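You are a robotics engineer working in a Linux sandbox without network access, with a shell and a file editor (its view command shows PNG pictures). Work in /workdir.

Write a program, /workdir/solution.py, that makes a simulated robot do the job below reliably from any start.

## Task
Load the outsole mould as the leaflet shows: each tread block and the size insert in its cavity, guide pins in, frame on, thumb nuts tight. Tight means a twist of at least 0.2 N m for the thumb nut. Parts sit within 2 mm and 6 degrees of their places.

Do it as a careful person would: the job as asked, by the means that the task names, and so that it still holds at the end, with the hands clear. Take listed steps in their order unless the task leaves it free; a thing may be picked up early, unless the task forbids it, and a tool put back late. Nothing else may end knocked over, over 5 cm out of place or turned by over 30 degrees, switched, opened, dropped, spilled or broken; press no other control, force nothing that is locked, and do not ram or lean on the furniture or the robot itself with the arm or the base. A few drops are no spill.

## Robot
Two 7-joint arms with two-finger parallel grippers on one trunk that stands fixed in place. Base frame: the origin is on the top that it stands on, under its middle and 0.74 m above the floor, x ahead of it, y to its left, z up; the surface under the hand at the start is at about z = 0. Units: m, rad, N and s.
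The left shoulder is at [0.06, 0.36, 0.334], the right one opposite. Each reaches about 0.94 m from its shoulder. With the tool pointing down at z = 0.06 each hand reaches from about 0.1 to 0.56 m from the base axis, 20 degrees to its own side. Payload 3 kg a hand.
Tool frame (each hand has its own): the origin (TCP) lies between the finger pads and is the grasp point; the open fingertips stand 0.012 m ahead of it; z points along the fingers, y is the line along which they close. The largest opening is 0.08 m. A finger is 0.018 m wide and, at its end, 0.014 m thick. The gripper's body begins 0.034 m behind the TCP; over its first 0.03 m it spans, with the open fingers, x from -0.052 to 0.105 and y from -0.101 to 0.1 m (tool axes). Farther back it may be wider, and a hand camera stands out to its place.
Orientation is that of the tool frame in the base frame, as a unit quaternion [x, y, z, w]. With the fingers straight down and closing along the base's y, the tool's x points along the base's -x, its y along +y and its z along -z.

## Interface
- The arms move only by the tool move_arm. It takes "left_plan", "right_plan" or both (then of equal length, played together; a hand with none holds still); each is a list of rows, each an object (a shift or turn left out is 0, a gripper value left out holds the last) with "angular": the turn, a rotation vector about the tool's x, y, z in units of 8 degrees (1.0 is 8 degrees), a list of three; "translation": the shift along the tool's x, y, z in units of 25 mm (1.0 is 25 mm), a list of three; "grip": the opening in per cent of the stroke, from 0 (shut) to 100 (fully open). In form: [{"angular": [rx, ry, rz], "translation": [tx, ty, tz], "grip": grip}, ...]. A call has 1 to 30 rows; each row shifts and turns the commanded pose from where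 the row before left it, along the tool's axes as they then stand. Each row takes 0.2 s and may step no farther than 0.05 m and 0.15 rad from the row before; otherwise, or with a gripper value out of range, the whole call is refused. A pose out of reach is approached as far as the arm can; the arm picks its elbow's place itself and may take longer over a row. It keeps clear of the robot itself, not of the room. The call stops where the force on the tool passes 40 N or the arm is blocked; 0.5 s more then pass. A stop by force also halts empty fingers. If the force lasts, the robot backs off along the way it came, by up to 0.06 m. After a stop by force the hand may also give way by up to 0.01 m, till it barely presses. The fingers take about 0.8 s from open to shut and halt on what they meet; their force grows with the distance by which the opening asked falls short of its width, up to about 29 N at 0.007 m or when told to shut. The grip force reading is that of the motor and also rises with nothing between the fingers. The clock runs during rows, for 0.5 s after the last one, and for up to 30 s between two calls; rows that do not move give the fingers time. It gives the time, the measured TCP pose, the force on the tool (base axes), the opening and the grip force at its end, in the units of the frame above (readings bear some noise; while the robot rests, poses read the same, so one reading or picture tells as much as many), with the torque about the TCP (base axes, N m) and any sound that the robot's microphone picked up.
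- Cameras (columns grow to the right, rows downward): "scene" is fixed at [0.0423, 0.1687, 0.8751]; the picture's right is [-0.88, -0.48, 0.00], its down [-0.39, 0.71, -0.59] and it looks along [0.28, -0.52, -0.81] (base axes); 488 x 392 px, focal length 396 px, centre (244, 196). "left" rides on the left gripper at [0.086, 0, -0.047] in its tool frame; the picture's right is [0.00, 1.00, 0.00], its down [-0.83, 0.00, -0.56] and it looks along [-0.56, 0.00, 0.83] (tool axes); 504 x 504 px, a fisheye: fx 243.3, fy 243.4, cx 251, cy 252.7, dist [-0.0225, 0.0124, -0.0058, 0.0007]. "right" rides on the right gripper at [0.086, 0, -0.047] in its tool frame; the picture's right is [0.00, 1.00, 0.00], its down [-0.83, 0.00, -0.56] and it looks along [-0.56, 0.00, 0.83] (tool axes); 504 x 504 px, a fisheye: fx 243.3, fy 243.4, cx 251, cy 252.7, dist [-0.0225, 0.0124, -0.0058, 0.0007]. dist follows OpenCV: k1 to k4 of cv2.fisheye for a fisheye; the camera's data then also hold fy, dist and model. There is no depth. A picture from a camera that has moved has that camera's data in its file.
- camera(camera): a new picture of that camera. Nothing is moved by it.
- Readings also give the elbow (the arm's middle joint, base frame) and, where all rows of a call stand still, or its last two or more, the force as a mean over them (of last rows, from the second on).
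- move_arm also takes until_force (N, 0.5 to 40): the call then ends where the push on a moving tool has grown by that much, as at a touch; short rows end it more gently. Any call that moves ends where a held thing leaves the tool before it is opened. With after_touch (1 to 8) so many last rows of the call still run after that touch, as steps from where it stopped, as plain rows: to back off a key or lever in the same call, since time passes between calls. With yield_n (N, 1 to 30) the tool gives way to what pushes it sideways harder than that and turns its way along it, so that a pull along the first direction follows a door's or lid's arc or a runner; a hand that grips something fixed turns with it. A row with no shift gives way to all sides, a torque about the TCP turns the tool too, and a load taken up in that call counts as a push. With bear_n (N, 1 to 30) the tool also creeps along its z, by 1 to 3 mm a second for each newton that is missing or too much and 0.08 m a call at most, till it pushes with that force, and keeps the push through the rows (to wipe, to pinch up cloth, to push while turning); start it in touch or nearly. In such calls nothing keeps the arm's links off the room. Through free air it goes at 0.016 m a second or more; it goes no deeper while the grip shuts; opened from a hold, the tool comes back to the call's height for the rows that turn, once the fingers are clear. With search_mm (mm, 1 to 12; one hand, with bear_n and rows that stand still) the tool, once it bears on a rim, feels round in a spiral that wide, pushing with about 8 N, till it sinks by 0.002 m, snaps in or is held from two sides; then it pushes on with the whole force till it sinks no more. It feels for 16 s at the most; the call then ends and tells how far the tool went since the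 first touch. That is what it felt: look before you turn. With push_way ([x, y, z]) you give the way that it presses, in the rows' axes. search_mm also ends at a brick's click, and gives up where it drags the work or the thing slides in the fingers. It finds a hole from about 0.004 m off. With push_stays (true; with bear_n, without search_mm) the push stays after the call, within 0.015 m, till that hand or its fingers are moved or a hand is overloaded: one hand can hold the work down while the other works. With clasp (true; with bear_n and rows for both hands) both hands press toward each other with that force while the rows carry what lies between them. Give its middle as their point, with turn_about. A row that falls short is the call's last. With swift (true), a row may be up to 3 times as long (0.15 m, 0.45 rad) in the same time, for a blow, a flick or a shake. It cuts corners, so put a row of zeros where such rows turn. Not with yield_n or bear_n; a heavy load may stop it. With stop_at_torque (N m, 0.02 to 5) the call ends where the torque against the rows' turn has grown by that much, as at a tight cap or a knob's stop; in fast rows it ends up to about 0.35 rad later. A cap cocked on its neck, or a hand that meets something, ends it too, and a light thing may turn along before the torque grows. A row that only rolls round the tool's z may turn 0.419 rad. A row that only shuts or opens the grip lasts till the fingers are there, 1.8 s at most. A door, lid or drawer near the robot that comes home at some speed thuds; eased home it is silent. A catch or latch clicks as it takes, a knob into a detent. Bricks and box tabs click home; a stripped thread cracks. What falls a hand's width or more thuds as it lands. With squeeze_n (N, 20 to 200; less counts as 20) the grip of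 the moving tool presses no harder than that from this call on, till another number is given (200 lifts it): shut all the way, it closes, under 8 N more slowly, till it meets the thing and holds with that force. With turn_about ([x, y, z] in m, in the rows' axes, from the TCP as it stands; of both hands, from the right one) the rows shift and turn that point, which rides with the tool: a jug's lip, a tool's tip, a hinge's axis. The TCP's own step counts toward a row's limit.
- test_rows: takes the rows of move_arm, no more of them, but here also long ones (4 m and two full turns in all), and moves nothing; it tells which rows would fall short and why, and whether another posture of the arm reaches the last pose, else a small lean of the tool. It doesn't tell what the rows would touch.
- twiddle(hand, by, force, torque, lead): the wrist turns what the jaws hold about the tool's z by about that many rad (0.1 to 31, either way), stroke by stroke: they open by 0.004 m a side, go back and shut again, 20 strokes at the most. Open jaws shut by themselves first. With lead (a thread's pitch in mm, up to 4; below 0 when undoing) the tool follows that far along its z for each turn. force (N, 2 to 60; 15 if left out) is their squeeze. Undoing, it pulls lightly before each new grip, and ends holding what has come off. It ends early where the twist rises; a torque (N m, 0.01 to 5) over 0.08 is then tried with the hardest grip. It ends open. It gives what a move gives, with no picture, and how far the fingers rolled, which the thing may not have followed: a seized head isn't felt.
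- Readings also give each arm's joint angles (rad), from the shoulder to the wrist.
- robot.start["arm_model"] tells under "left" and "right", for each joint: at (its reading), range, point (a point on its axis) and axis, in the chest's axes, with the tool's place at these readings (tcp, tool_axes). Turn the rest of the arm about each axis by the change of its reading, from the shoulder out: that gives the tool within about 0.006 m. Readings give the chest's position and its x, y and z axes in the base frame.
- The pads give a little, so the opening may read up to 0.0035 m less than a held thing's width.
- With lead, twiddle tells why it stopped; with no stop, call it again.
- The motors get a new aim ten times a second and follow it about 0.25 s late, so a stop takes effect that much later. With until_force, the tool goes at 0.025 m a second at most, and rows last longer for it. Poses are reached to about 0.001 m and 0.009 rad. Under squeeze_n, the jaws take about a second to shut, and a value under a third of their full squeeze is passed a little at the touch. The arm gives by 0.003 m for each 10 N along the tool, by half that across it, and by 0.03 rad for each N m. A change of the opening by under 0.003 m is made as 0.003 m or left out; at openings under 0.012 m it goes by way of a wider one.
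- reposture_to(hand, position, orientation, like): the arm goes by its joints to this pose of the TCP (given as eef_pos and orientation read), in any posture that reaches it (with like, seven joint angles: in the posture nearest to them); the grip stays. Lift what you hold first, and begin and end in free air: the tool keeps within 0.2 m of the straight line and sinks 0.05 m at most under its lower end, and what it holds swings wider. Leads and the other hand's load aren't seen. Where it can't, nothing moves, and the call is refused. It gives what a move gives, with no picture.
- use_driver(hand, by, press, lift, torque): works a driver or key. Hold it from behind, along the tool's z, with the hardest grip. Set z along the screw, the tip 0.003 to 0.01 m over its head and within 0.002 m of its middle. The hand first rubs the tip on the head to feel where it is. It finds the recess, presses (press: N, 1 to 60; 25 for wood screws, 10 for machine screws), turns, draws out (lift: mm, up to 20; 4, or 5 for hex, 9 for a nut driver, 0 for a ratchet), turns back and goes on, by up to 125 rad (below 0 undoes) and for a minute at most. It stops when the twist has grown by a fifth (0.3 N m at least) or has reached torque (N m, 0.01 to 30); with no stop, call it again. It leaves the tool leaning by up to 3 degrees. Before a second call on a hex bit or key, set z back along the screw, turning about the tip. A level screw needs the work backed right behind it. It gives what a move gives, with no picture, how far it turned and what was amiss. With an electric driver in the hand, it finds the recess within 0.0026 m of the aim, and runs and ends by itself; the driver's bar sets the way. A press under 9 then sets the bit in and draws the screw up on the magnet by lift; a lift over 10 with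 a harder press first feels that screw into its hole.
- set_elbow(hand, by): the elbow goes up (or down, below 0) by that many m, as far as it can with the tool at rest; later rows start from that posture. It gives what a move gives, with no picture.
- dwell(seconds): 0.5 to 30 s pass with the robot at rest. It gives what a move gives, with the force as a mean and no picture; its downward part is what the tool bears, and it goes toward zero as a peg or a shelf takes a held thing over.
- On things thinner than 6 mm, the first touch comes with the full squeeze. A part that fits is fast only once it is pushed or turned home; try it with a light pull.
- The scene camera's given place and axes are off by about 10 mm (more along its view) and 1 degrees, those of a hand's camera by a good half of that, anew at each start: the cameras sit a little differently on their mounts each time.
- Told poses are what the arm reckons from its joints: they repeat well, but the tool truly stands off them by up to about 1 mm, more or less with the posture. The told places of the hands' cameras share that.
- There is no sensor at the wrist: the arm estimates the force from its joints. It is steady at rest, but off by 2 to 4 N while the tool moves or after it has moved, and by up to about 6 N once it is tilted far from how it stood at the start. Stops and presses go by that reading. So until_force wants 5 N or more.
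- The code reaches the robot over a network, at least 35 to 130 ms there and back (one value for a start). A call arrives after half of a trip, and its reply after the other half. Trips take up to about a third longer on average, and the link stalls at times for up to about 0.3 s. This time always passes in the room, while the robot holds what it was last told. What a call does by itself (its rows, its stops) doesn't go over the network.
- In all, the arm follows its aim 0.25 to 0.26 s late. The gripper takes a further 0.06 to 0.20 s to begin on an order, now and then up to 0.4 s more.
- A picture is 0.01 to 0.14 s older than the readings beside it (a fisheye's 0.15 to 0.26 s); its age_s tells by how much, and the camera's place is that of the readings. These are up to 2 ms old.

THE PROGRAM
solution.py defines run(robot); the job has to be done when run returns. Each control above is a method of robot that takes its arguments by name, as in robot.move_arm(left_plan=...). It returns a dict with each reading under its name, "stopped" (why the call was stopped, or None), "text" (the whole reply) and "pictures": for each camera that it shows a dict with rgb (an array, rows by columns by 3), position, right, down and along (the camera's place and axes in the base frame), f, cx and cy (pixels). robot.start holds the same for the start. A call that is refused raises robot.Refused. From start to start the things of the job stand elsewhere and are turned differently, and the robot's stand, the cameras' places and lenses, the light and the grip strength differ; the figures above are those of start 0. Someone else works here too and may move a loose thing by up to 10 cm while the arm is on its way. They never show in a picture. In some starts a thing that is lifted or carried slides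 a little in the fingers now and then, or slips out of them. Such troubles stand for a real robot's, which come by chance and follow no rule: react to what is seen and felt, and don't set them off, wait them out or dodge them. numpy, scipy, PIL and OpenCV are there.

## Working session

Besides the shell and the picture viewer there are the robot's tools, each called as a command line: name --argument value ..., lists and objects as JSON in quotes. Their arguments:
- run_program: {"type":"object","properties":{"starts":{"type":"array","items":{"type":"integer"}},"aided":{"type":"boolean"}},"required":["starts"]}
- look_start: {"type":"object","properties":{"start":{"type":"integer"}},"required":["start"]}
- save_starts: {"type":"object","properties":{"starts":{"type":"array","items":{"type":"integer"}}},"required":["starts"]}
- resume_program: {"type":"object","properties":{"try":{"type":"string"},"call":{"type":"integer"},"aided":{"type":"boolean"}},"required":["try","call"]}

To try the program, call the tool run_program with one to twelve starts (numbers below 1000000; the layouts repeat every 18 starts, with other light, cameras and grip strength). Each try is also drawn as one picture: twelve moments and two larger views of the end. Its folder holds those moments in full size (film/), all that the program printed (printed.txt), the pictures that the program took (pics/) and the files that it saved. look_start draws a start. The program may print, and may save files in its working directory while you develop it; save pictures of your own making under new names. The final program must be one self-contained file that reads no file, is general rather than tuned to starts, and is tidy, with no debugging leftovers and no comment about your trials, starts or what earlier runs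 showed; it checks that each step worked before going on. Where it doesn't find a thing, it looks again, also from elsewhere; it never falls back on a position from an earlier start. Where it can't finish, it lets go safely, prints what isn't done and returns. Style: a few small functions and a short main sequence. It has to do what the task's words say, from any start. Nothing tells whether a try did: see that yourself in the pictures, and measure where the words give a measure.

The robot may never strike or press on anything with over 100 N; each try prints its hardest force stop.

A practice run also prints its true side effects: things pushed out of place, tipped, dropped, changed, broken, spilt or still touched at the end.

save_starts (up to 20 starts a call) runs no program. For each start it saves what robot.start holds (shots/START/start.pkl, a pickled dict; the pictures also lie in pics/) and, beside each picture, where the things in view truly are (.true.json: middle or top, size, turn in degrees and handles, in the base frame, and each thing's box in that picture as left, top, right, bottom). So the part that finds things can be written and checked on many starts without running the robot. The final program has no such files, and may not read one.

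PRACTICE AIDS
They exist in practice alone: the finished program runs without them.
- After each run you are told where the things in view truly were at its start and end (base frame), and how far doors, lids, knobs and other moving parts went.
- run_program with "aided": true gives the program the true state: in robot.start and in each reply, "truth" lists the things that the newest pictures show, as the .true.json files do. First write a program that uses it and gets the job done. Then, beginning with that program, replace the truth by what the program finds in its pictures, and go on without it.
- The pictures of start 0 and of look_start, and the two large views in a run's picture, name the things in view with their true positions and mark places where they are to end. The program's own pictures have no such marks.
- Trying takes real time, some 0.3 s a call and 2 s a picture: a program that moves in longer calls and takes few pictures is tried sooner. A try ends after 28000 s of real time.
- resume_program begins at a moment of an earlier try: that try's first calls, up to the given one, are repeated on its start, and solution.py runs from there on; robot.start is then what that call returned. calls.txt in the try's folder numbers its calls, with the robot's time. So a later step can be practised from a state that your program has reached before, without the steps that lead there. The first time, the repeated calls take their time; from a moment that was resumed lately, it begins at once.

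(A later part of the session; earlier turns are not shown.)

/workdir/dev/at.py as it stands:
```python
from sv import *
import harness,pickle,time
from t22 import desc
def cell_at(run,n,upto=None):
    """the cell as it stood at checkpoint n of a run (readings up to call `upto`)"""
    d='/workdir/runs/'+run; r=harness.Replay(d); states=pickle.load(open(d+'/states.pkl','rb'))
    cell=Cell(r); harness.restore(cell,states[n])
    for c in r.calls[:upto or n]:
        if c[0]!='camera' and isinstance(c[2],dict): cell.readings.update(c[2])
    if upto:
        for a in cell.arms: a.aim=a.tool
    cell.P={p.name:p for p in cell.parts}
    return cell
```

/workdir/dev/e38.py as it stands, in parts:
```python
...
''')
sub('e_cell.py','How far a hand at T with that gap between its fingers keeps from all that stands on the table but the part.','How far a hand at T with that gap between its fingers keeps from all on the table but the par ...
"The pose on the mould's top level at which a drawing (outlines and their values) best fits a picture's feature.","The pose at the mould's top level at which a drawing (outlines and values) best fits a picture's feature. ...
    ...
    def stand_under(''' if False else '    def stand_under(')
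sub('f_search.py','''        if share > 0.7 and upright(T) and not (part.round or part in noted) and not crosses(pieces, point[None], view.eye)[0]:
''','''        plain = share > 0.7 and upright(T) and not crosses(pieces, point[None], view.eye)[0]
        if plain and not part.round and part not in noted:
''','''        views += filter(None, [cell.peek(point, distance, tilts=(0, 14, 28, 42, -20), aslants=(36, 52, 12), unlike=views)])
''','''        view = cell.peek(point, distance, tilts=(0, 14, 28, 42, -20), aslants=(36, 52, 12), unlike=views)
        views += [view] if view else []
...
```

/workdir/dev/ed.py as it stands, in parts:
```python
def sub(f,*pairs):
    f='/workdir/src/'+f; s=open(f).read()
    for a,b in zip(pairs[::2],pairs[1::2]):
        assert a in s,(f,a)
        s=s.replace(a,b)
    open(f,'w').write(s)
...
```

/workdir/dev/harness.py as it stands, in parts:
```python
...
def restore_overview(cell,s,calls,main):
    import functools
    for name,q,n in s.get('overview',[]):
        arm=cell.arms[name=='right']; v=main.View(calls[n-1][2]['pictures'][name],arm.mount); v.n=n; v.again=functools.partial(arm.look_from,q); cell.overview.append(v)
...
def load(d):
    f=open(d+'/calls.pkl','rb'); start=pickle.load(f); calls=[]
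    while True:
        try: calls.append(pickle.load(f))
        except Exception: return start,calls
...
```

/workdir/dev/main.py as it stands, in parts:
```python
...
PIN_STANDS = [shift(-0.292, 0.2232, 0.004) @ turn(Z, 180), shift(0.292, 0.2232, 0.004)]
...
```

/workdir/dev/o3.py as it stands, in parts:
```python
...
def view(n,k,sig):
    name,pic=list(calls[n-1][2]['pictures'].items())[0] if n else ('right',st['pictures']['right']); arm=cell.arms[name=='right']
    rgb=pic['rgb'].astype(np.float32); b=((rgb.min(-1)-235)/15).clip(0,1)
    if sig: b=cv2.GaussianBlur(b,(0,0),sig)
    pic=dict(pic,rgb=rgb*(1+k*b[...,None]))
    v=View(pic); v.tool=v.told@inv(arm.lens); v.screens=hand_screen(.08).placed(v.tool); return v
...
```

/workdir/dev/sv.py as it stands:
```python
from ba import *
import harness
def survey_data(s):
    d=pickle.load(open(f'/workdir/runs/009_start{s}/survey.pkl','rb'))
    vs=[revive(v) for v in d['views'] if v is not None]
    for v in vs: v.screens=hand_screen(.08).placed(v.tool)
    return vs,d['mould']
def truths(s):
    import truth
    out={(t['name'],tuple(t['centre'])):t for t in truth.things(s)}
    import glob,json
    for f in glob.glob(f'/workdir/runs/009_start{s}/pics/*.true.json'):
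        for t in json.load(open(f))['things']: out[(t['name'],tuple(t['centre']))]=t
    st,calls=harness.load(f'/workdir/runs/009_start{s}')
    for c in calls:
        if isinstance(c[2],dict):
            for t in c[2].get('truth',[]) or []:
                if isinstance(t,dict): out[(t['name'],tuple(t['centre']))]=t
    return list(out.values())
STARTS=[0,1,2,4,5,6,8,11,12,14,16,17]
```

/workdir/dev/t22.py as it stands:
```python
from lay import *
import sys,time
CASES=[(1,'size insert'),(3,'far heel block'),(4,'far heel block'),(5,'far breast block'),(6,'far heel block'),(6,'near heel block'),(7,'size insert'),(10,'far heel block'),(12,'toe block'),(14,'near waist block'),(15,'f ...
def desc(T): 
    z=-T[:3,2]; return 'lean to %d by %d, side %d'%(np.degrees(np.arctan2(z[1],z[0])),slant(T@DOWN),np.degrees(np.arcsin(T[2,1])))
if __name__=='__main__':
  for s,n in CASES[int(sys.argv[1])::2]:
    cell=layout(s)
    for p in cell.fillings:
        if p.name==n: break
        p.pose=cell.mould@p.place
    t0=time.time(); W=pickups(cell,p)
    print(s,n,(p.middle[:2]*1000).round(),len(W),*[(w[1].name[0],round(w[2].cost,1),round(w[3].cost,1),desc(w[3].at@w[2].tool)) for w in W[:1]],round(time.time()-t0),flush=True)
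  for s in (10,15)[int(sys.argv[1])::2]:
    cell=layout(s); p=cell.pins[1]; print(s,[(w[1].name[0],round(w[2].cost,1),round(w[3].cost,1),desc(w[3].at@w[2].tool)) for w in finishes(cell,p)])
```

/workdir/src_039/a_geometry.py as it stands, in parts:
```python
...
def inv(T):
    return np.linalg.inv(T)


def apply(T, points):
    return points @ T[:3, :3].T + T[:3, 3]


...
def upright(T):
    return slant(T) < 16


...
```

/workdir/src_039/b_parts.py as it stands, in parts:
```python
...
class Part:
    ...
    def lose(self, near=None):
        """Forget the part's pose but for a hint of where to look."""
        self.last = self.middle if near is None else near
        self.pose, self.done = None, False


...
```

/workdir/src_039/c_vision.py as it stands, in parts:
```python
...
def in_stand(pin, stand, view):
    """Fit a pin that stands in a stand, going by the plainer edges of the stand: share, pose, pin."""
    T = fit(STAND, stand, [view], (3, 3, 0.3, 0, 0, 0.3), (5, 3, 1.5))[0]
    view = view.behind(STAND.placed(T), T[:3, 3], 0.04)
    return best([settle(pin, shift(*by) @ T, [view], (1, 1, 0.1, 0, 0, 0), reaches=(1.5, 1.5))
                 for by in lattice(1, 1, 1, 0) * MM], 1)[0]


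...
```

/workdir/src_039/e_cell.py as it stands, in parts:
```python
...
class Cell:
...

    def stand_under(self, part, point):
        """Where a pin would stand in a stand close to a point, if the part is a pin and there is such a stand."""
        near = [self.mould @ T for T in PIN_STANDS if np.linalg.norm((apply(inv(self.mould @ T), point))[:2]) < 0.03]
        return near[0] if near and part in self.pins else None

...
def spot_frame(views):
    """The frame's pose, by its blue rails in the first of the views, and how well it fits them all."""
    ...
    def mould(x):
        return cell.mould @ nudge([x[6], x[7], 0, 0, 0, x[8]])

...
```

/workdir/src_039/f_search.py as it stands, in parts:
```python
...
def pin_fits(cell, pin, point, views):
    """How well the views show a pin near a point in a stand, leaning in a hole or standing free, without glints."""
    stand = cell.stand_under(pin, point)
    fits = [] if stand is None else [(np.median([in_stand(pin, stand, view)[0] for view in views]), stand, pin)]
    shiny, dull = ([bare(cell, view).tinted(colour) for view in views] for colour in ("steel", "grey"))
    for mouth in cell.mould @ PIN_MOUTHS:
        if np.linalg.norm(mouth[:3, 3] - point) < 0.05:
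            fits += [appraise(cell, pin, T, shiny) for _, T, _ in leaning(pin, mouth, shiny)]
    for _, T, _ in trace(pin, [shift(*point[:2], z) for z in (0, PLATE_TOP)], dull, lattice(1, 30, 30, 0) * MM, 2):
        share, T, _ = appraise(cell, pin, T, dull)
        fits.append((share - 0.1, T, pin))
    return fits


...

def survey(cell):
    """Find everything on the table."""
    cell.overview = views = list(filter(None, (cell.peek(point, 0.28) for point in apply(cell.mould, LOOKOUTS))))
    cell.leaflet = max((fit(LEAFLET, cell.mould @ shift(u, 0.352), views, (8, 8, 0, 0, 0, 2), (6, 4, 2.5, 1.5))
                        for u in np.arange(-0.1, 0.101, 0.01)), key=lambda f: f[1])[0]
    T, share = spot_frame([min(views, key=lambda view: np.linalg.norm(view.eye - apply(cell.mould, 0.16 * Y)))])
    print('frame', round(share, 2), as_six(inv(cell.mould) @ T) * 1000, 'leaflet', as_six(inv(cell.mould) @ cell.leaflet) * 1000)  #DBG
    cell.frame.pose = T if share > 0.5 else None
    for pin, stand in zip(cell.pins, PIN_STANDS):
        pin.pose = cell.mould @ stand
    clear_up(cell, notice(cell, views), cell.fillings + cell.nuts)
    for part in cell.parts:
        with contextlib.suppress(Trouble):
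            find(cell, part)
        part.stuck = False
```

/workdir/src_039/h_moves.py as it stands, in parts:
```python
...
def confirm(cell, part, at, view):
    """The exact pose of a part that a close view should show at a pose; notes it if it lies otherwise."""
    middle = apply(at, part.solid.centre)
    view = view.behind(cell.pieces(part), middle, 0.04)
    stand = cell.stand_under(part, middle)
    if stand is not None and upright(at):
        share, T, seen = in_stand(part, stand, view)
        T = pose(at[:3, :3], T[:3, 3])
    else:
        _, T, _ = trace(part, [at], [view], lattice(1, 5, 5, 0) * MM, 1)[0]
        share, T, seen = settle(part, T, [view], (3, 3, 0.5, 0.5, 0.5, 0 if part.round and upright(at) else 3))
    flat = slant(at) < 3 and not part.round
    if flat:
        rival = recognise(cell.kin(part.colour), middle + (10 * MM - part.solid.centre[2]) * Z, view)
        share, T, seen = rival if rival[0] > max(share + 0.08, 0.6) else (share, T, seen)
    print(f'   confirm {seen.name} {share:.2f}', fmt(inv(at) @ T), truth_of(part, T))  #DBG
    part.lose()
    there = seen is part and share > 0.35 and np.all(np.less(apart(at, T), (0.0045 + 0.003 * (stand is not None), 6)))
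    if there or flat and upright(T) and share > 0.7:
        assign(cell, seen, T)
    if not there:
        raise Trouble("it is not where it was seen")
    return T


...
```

```bash
cd /workdir/dev; sed -n 8,30p harness.py; cat > l6.py <<'E'
from at import *
import glob,re,sys
for d in sorted(glob.glob('/workdir/runs/03[689]*'))[int(sys.argv[1])::2]:
    run=d.split('/')[-1]; states=pickle.load(open(d+'/states.pkl','rb')) if os.path.exists(d+'/states.pkl') else None
    if not states: continue
    n=min(states); cell=cell_at(run,n); calls=cell.robot.calls; harness.restore_overview(cell,states[n],calls,main)
    out=[]
    for pin,stand in zip(cell.pins,cell.mould@np.array(PIN_STANDS)):
        v=min(cell.overview,key=lambda v:np.linalg.norm(v.eye-stand[:3,3]))
        out.append('%.2f (%d mm)'%(in_stand(pin,stand,v)[0],1000*np.linalg.norm(v.eye-stand[:3,3])))
    print(run,len(cell.overview),*out,flush=True)
E
sed -i '1a import os' l6.py; (python3 l6.py 0 > /tmp/l60.txt 2>&1 &) ; python3 l6.py 1; sleep 5; cat /tmp/l60.txt
```

```text
            t=time.time(); s.n+=1
            try: o=getattr(s._r,name)(**kw)
            except s.Refused as e:
                pickle.dump((name,kw,str(e)),s._f); print('   REFUSED',s.n,name,e); raise
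            finally: s.real+=time.time()-t
            pickle.dump((name,kw,dict(o)),s._f); s._f.flush()
            if 'truth' in o: s.truth=o['truth']
            s.clock=o.get('clock',s.clock)
            return o
        return f
def state_of(cell):
    return dict(overview=[(v.again.func.__self__.name,v.again.args[0],v.n) for v in cell.overview],mould=cell.mould,leaflet=cell.leaflet,active=cell.active.name,parts={p.name:{k:v for k,v in vars(p).items() if k in('pose','done','last','turned')} for p in cell.parts},
                arms={a.name:dict(mount=a.mount,aim=a.aim) for a in cell.arms})
def restore(cell,s):
    cell.mould,cell.leaflet=s['mould'],s['leaflet']
    for p in cell.parts: vars(p).update(s['parts'][p.name])
    for a in cell.arms:
        vars(a).update(s['arms'][a.name])
        if a.name==s['active']: cell.active=a
def restore_overview(cell,s,calls,main):
    import functools
    for name,q,n in s.get('overview',[]):
        arm=cell.arms[name=='right']; v=main.View(calls[n-1][2]['pictures'][name],arm.mount); v.n=n; v.again=functools.partial(arm.look_from,q); cell.overview.append(v)
036_start26 6 0.65 (285 mm) 0.59 (284 mm)
036_start40 6 0.46 (265 mm) 0.51 (265 mm)
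036_start58 6 0.72 (283 mm) 0.70 (275 mm)
036_start63 6 0.64 (282 mm) 0.62 (281 mm)
036_start67 6 0.54 (278 mm) 0.50 (278 mm)
036_start71 6 0.66 (279 mm) 0.49 (273 mm)
038_start121 6 0.75 (281 mm) 0.63 (281 mm)
038_start123 6 0.63 (288 mm) 0.74 (280 mm)
038_start125 6 0.63 (273 mm) 0.49 (261 mm)
038_start127 6 0.54 (276 mm) 0.78 (274 mm)
038_start134 6 0.77 (276 mm) 0.50 (275 mm)
038_start29 6 0.49 (268 mm) 0.71 (282 mm)
039_start124 6 0.63 (282 mm) 0.69 (282 mm)
039_start141 6 0.46 (277 mm) 0.52 (271 mm)
039_start143 6 0.60 (283 mm) 0.62 (268 mm)
039_start145 6 0.55 (279 mm) 0.66 (282 mm)
039_start147 6 0.75 (273 mm) 0.64 (272 mm)
039_start149 6 0.69 (284 mm) 0.77 (283 mm)
036_start23 6 0.82 (281 mm) 0.53 (280 mm)
036_start28 6 0.78 (273 mm) 0.64 (278 mm)
036_start54 6 0.63 (254 mm) 0.68 (271 mm)
036_start61 6 0.76 (280 mm) 0.61 (281 mm)
036_start65 6 0.48 (277 mm) 0.45 (269 mm)
036_start68 6 0.73 (263 mm) 0.71 (270 mm)
038_start120 6 0.59 (273 mm) 0.64 (283 mm)
038_start122 6 0.70 (280 mm) 0.76 (285 mm)
038_start124 6 0.69 (283 mm) 0.70 (282 mm)
038_start126 6 0.54 (277 mm) 0.66 (279 mm)
038_start128 6 0.58 (269 mm) 0.65 (286 mm)
038_start137 6 0.66 (284 mm) 0.70 (271 mm)
039_start121 6 0.80 (281 mm) 0.53 (281 mm)
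039_start140 6 0.68 (285 mm) 0.83 (285 mm)
039_start142 6 0.67 (280 mm) 0.61 (280 mm)
039_start144 6 0.68 (281 mm) 0.76 (287 mm)
039_start146 6 0.50 (284 mm) 0.59 (285 mm)
039_start148 6 0.72 (267 mm) 0.75 (266 mm)
```

```bash
cd /workdir/dev; python3 - <<'E'
from ed import *
sub('f_search.py','''def survey(cell):''','''def closest(views, point):
    return min(views, key=lambda view: np.linalg.norm(view.eye - point))


def survey(cell):''',
'spot_frame([min(views, key=lambda view: np.linalg.norm(view.eye - apply(cell.mould, 0.16 * Y)))])','spot_frame([closest(views, apply(cell.mould, 0.16 * Y))])',
'''    for pin, stand in zip(cell.pins, PIN_STANDS):
        pin.pose = cell.mould @ stand
''','''    for pin, stand in zip(cell.pins, cell.mould @ PIN_STANDS):
        pin.lose(stand[:3, 3])
        if in_stand(pin, stand, closest(views, stand[:3, 3]))[0] > 0.37:
            pin.pose, pin.last = stand, None
''')
E
cd ..; grep -n "\.last" src/*.py
```

```text
src/b_parts.py:71:        self.pose, self.last, self.turned, self.done, self.stuck = None, None, 0, False, False
src/b_parts.py:75:        return self.last if self.pose is None else apply(self.pose, self.solid.centre)
src/b_parts.py:83:        self.last = self.middle if near is None else near
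src/f_search.py:174:    if part.pose is None and part.last is not None:
src/f_search.py:175:        if cell.frame.pose is not None and not cell.frame.done and np.linalg.norm(part.last - cell.frame.middle) < 0.18:
src/f_search.py:177:        glance(cell, part, part.last)
src/f_search.py:184:        part.stuck, part.last = part.last is None, None
src/f_search.py:203:            pin.pose, pin.last = stand, None
src/h_moves.py:118:    if part.pose is None and part.last is not None and np.linalg.norm((part.last - goal[:3, 3])[:2]) < 0.03:
src/z_main.py:47:        if other is not part and other.last is not None:
```

```bash
cd /workdir/dev; python3 - <<'E'
from ed import *
sub('f_search.py','''        pin.lose(stand[:3, 3])
        if in_stand(pin, stand, closest(views, stand[:3, 3]))[0] > 0.37:
            pin.pose, pin.last = stand, None
''','''        if in_stand(pin, stand, closest(views, stand[:3, 3]))[0] > 0.37:
            pin.pose = stand
        else:
            pin.lose(stand[:3, 3])
''','cell.stand_under(pin, point)','cell.stand_under(pin, point, 0.045)')
sub('e_cell.py','def stand_under(self, part, point):','def stand_under(self, part, point, within):',
'''        near = [self.mould @ T for T in PIN_STANDS if np.linalg.norm((apply(inv(self.mould @ T), point))[:2]) < 0.03]
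''','''        near = [T for T in self.mould @ PIN_STANDS if np.linalg.norm(apply(inv(T), point)[:2]) < within]
''')
sub('h_moves.py','cell.stand_under(part, middle)','cell.stand_under(part, middle, 0.01)','    if stand is not None and upright(at):\n','    if stand is not None:\n')
E
cd ..; ./build.sh; python3 dev/lint.py; sed -n 60,186p src/a_geometry.py
```

```text
once: []
long load_frame 28
undefined: set()
2071 lines; 0 over 120


def inv(T):
    return np.linalg.inv(T)


def apply(T, points):
    return points @ T[:3, :3].T + T[:3, 3]


def rotated(R, v):
    return (R @ v[..., None])[..., 0]


def apart(A, B):
    """Distance (m) and angle (degrees) between two poses."""
    six = as_six(inv(A) @ B)
    return np.linalg.norm(six[:3]), np.degrees(np.linalg.norm(six[3:]))


def heading(T):
    return np.degrees(np.arctan2(T[1, 0], T[0, 0]))


def slant(T):
    return np.degrees(np.arccos(np.clip(T[2, 2], -1, 1)))


def upright(T):
    return slant(T) < 16


def circle(radius, centre=(0, 0), corners=24):
    a = np.linspace(0, 2 * np.pi, corners, endpoint=False)
    return np.column_stack([np.cos(a), np.sin(a)]) * radius + centre


def oblong(length, width, centre=(0, 0), bevel=0.0):
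    x, y = length / 2, width / 2
    half = [(x, bevel - y), (x, y - bevel), (x - bevel, y), (bevel - x, y)] if bevel else [(x, -y), (x, y)]
    return np.vstack([half, np.negative(half)]) + centre


def side_normals(outline):
    side = unit(np.roll(outline, -1, 0) - outline)
    return np.column_stack([side[:, 1], -side[:, 0]])


def inset(outline, by):
    after = side_normals(outline)
    before = np.roll(after, 1, 0)
    return outline - by * (before + after) / (1 + dot(before, after))[:, None]


def crosses(pieces, starts, ends):
    """Which of the segments pass through one of the convex pieces (outward normals and their offsets)."""
    hit = np.zeros(len(starts), bool)
    for normals, offsets in pieces:
        rate = (ends - starts) @ normals.T + 1e-12
        at = (offsets - starts @ normals.T) / rate
        hit |= np.where(rate < 0, at, 0).max(1).clip(0) < np.where(rate > 0, at, 1).min(1).clip(None, 1)
    return hit


def as_balls(points):
    return np.pad(points, ((0, 0), (0, 1)))


def piece_gaps(pieces, balls):
    """For each convex piece, how far the balls (x, y, z, radius) keep from it at least."""
    return np.array([((balls[:, :3] @ normals.T - offsets).max(1) - balls[:, 3]).min() for normals, offsets in pieces])


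def raised(outline, z):
    return np.pad(outline, ((0, 0), (0, 1)), constant_values=z)


def layers(outline, low, high, foot=(0, 0), crown=(0, 0)):
    """The rings of an upright convex piece, with chamfers (width, height) at its foot and crown."""
    profile = [(foot[0], low), (0, low + foot[1]), (0, high - crown[1]), (crown[0], high)]
    return np.array([raised(inset(outline, by), z) for by, z in dict.fromkeys(profile)])


class Solid:
    """Convex pieces (stacks of rings) and rims (outline, height, facing), in mm, with points along their edges."""

    def __init__(self, stacks, rims=(), spacing=1.5):
        self.pieces, self.boxes, edges = [], [], []
        for rings in stacks:
            onward = np.roll(rings, -1, 1)
            sides = unit(np.cross((onward - rings)[:-1], np.diff(rings, axis=0)))
            faces = np.concatenate([[0 * rings[0] - Z], sides, [0 * rings[0] + Z]])
            edges += zip(*(a.reshape(-1, 3) for a in (rings, onward, faces[:-1], faces[1:])))
            edges += zip(*(a.reshape(-1, 3) for a in (rings[:-1], rings[1:], sides, np.roll(sides, 1, 1))))
            low, high = rings.min((0, 1)) * MM, rings.max((0, 1)) * MM
            self.pieces.append((np.vstack([*sides, Z, -Z]), np.append(dot(sides, rings[:-1]) * MM, [high[2], -low[2]])))
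            self.boxes.append((shift(*(low + high) / 2), (high - low) / 2))
        for outline, z, facing in rims:
            ring = raised(outline, z)
            edges += [(a, b, facing * Z, facing * Z) for a, b in zip(ring, np.roll(ring, -1, 0))]
        samples = []
        for a, b, face, other in edges:
            count = max(1, int(np.linalg.norm(b - a) / spacing) - 1)
            samples += [((a + (b - a) * (i + 1) / (count + 1)) * MM, unit(b - a), face, other) for i in range(count)]
        self.points, self.ways, self.face, self.other = np.array(samples).transpose(1, 0, 2)
        self.bend = dot(self.face, self.other)
        self.corners = np.vstack([rings.reshape(-1, 3) for rings in stacks]) * MM
        self.centre = (self.corners.min(0) + self.corners.max(0)) / 2

    def placed(self, T):
        """The convex pieces at a pose."""
        return [(normals @ T[:3, :3].T, offsets + normals @ T[:3, :3].T @ T[:3, 3]) for normals, offsets in self.pieces]

    def lowest(self, T):
        return apply(T, self.corners)[:, 2].min()

    def edges(self, eye):
        """Points on the edges that show from an eye point, and how plainly (outline 1, crease less)."""
        sight = unit(eye - self.points)
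        front, back = dot(self.face, sight) > 0, dot(self.other, sight) > 0
        rim, crease = front & (self.bend > 0.9999), front & back & (self.bend < 0.75)
        keep = np.flatnonzero((front != back) | crease | rim)
        points, sight = self.points[keep], sight[keep]
        hidden = crosses(self.pieces, points + sight * 0.4 * MM + 1e-5 * (self.face + self.other)[keep], points + sight)
        backed = crosses(self.pieces, points - sight * 0.4 * MM + 1e-5 * (self.face + self.other)[keep], points - sight)
        weight = np.where(rim[keep] | ~(backed | crease[keep]), 1.0, 0.2)
        return points[~hidden], self.ways[keep][~hidden], weight[~hidden]
```

```bash
cd /workdir; cat build.sh; ./build.sh final; grep -c "DBG\|REC\|truth" solution.py; grep -n "print(" solution.py; grep -n "open(\|pickle\|import" solution.py; python3 -c "import ast;ast.parse(open('solution.py').read())"; wc -l solution.py; cp solution.py final_040.py; cp -r src src_040
```

```text
#!/bin/bash
# build.sh [main-file]: dev build (src + recording harness);  build.sh final: the self-contained file
cd /workdir
if [ "$1" = final ]; then cat src/[a-y]_*.py src/z_main.py | grep -v '#DBG' > solution.py; exit; fi
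cat src/[a-y]_*.py ${1:-src/z_main.py} > dev/main.py
cat > solution.py <<'S'
import sys
sys.path.insert(0,'/workdir/dev')
from harness import run
S
1
2042:            print(f"{part.name}: {trouble}")
2069:        print(f"Stopped: {trouble}.")
2071:    print("Not done:", ", ".join(part.name for part in cell.parts if not part.done) or "nothing")
2:import contextlib
3:import copy
4:import functools
5:import itertools
6:from typing import NamedTuple
8:import cv2
9:import numpy as np
10:from scipy.ndimage import binary_fill_holes, maximum_filter
11:from scipy.optimize import least_squares
12:from scipy.sparse.csgraph import dijkstra
13:from scipy.spatial.transform import Rotation
2071 solution.py
```

```bash
cd /workdir && grep -n "truth\|DBG\|REC" solution.py; cmp solution.py final_040.py && wc -l solution.py && python3 -c "import ast;ast.parse(open('solution.py').read())"
```

```text
322:        if self.dazzled:  # what is clipped to white is in truth brighter still
2071 solution.py
```

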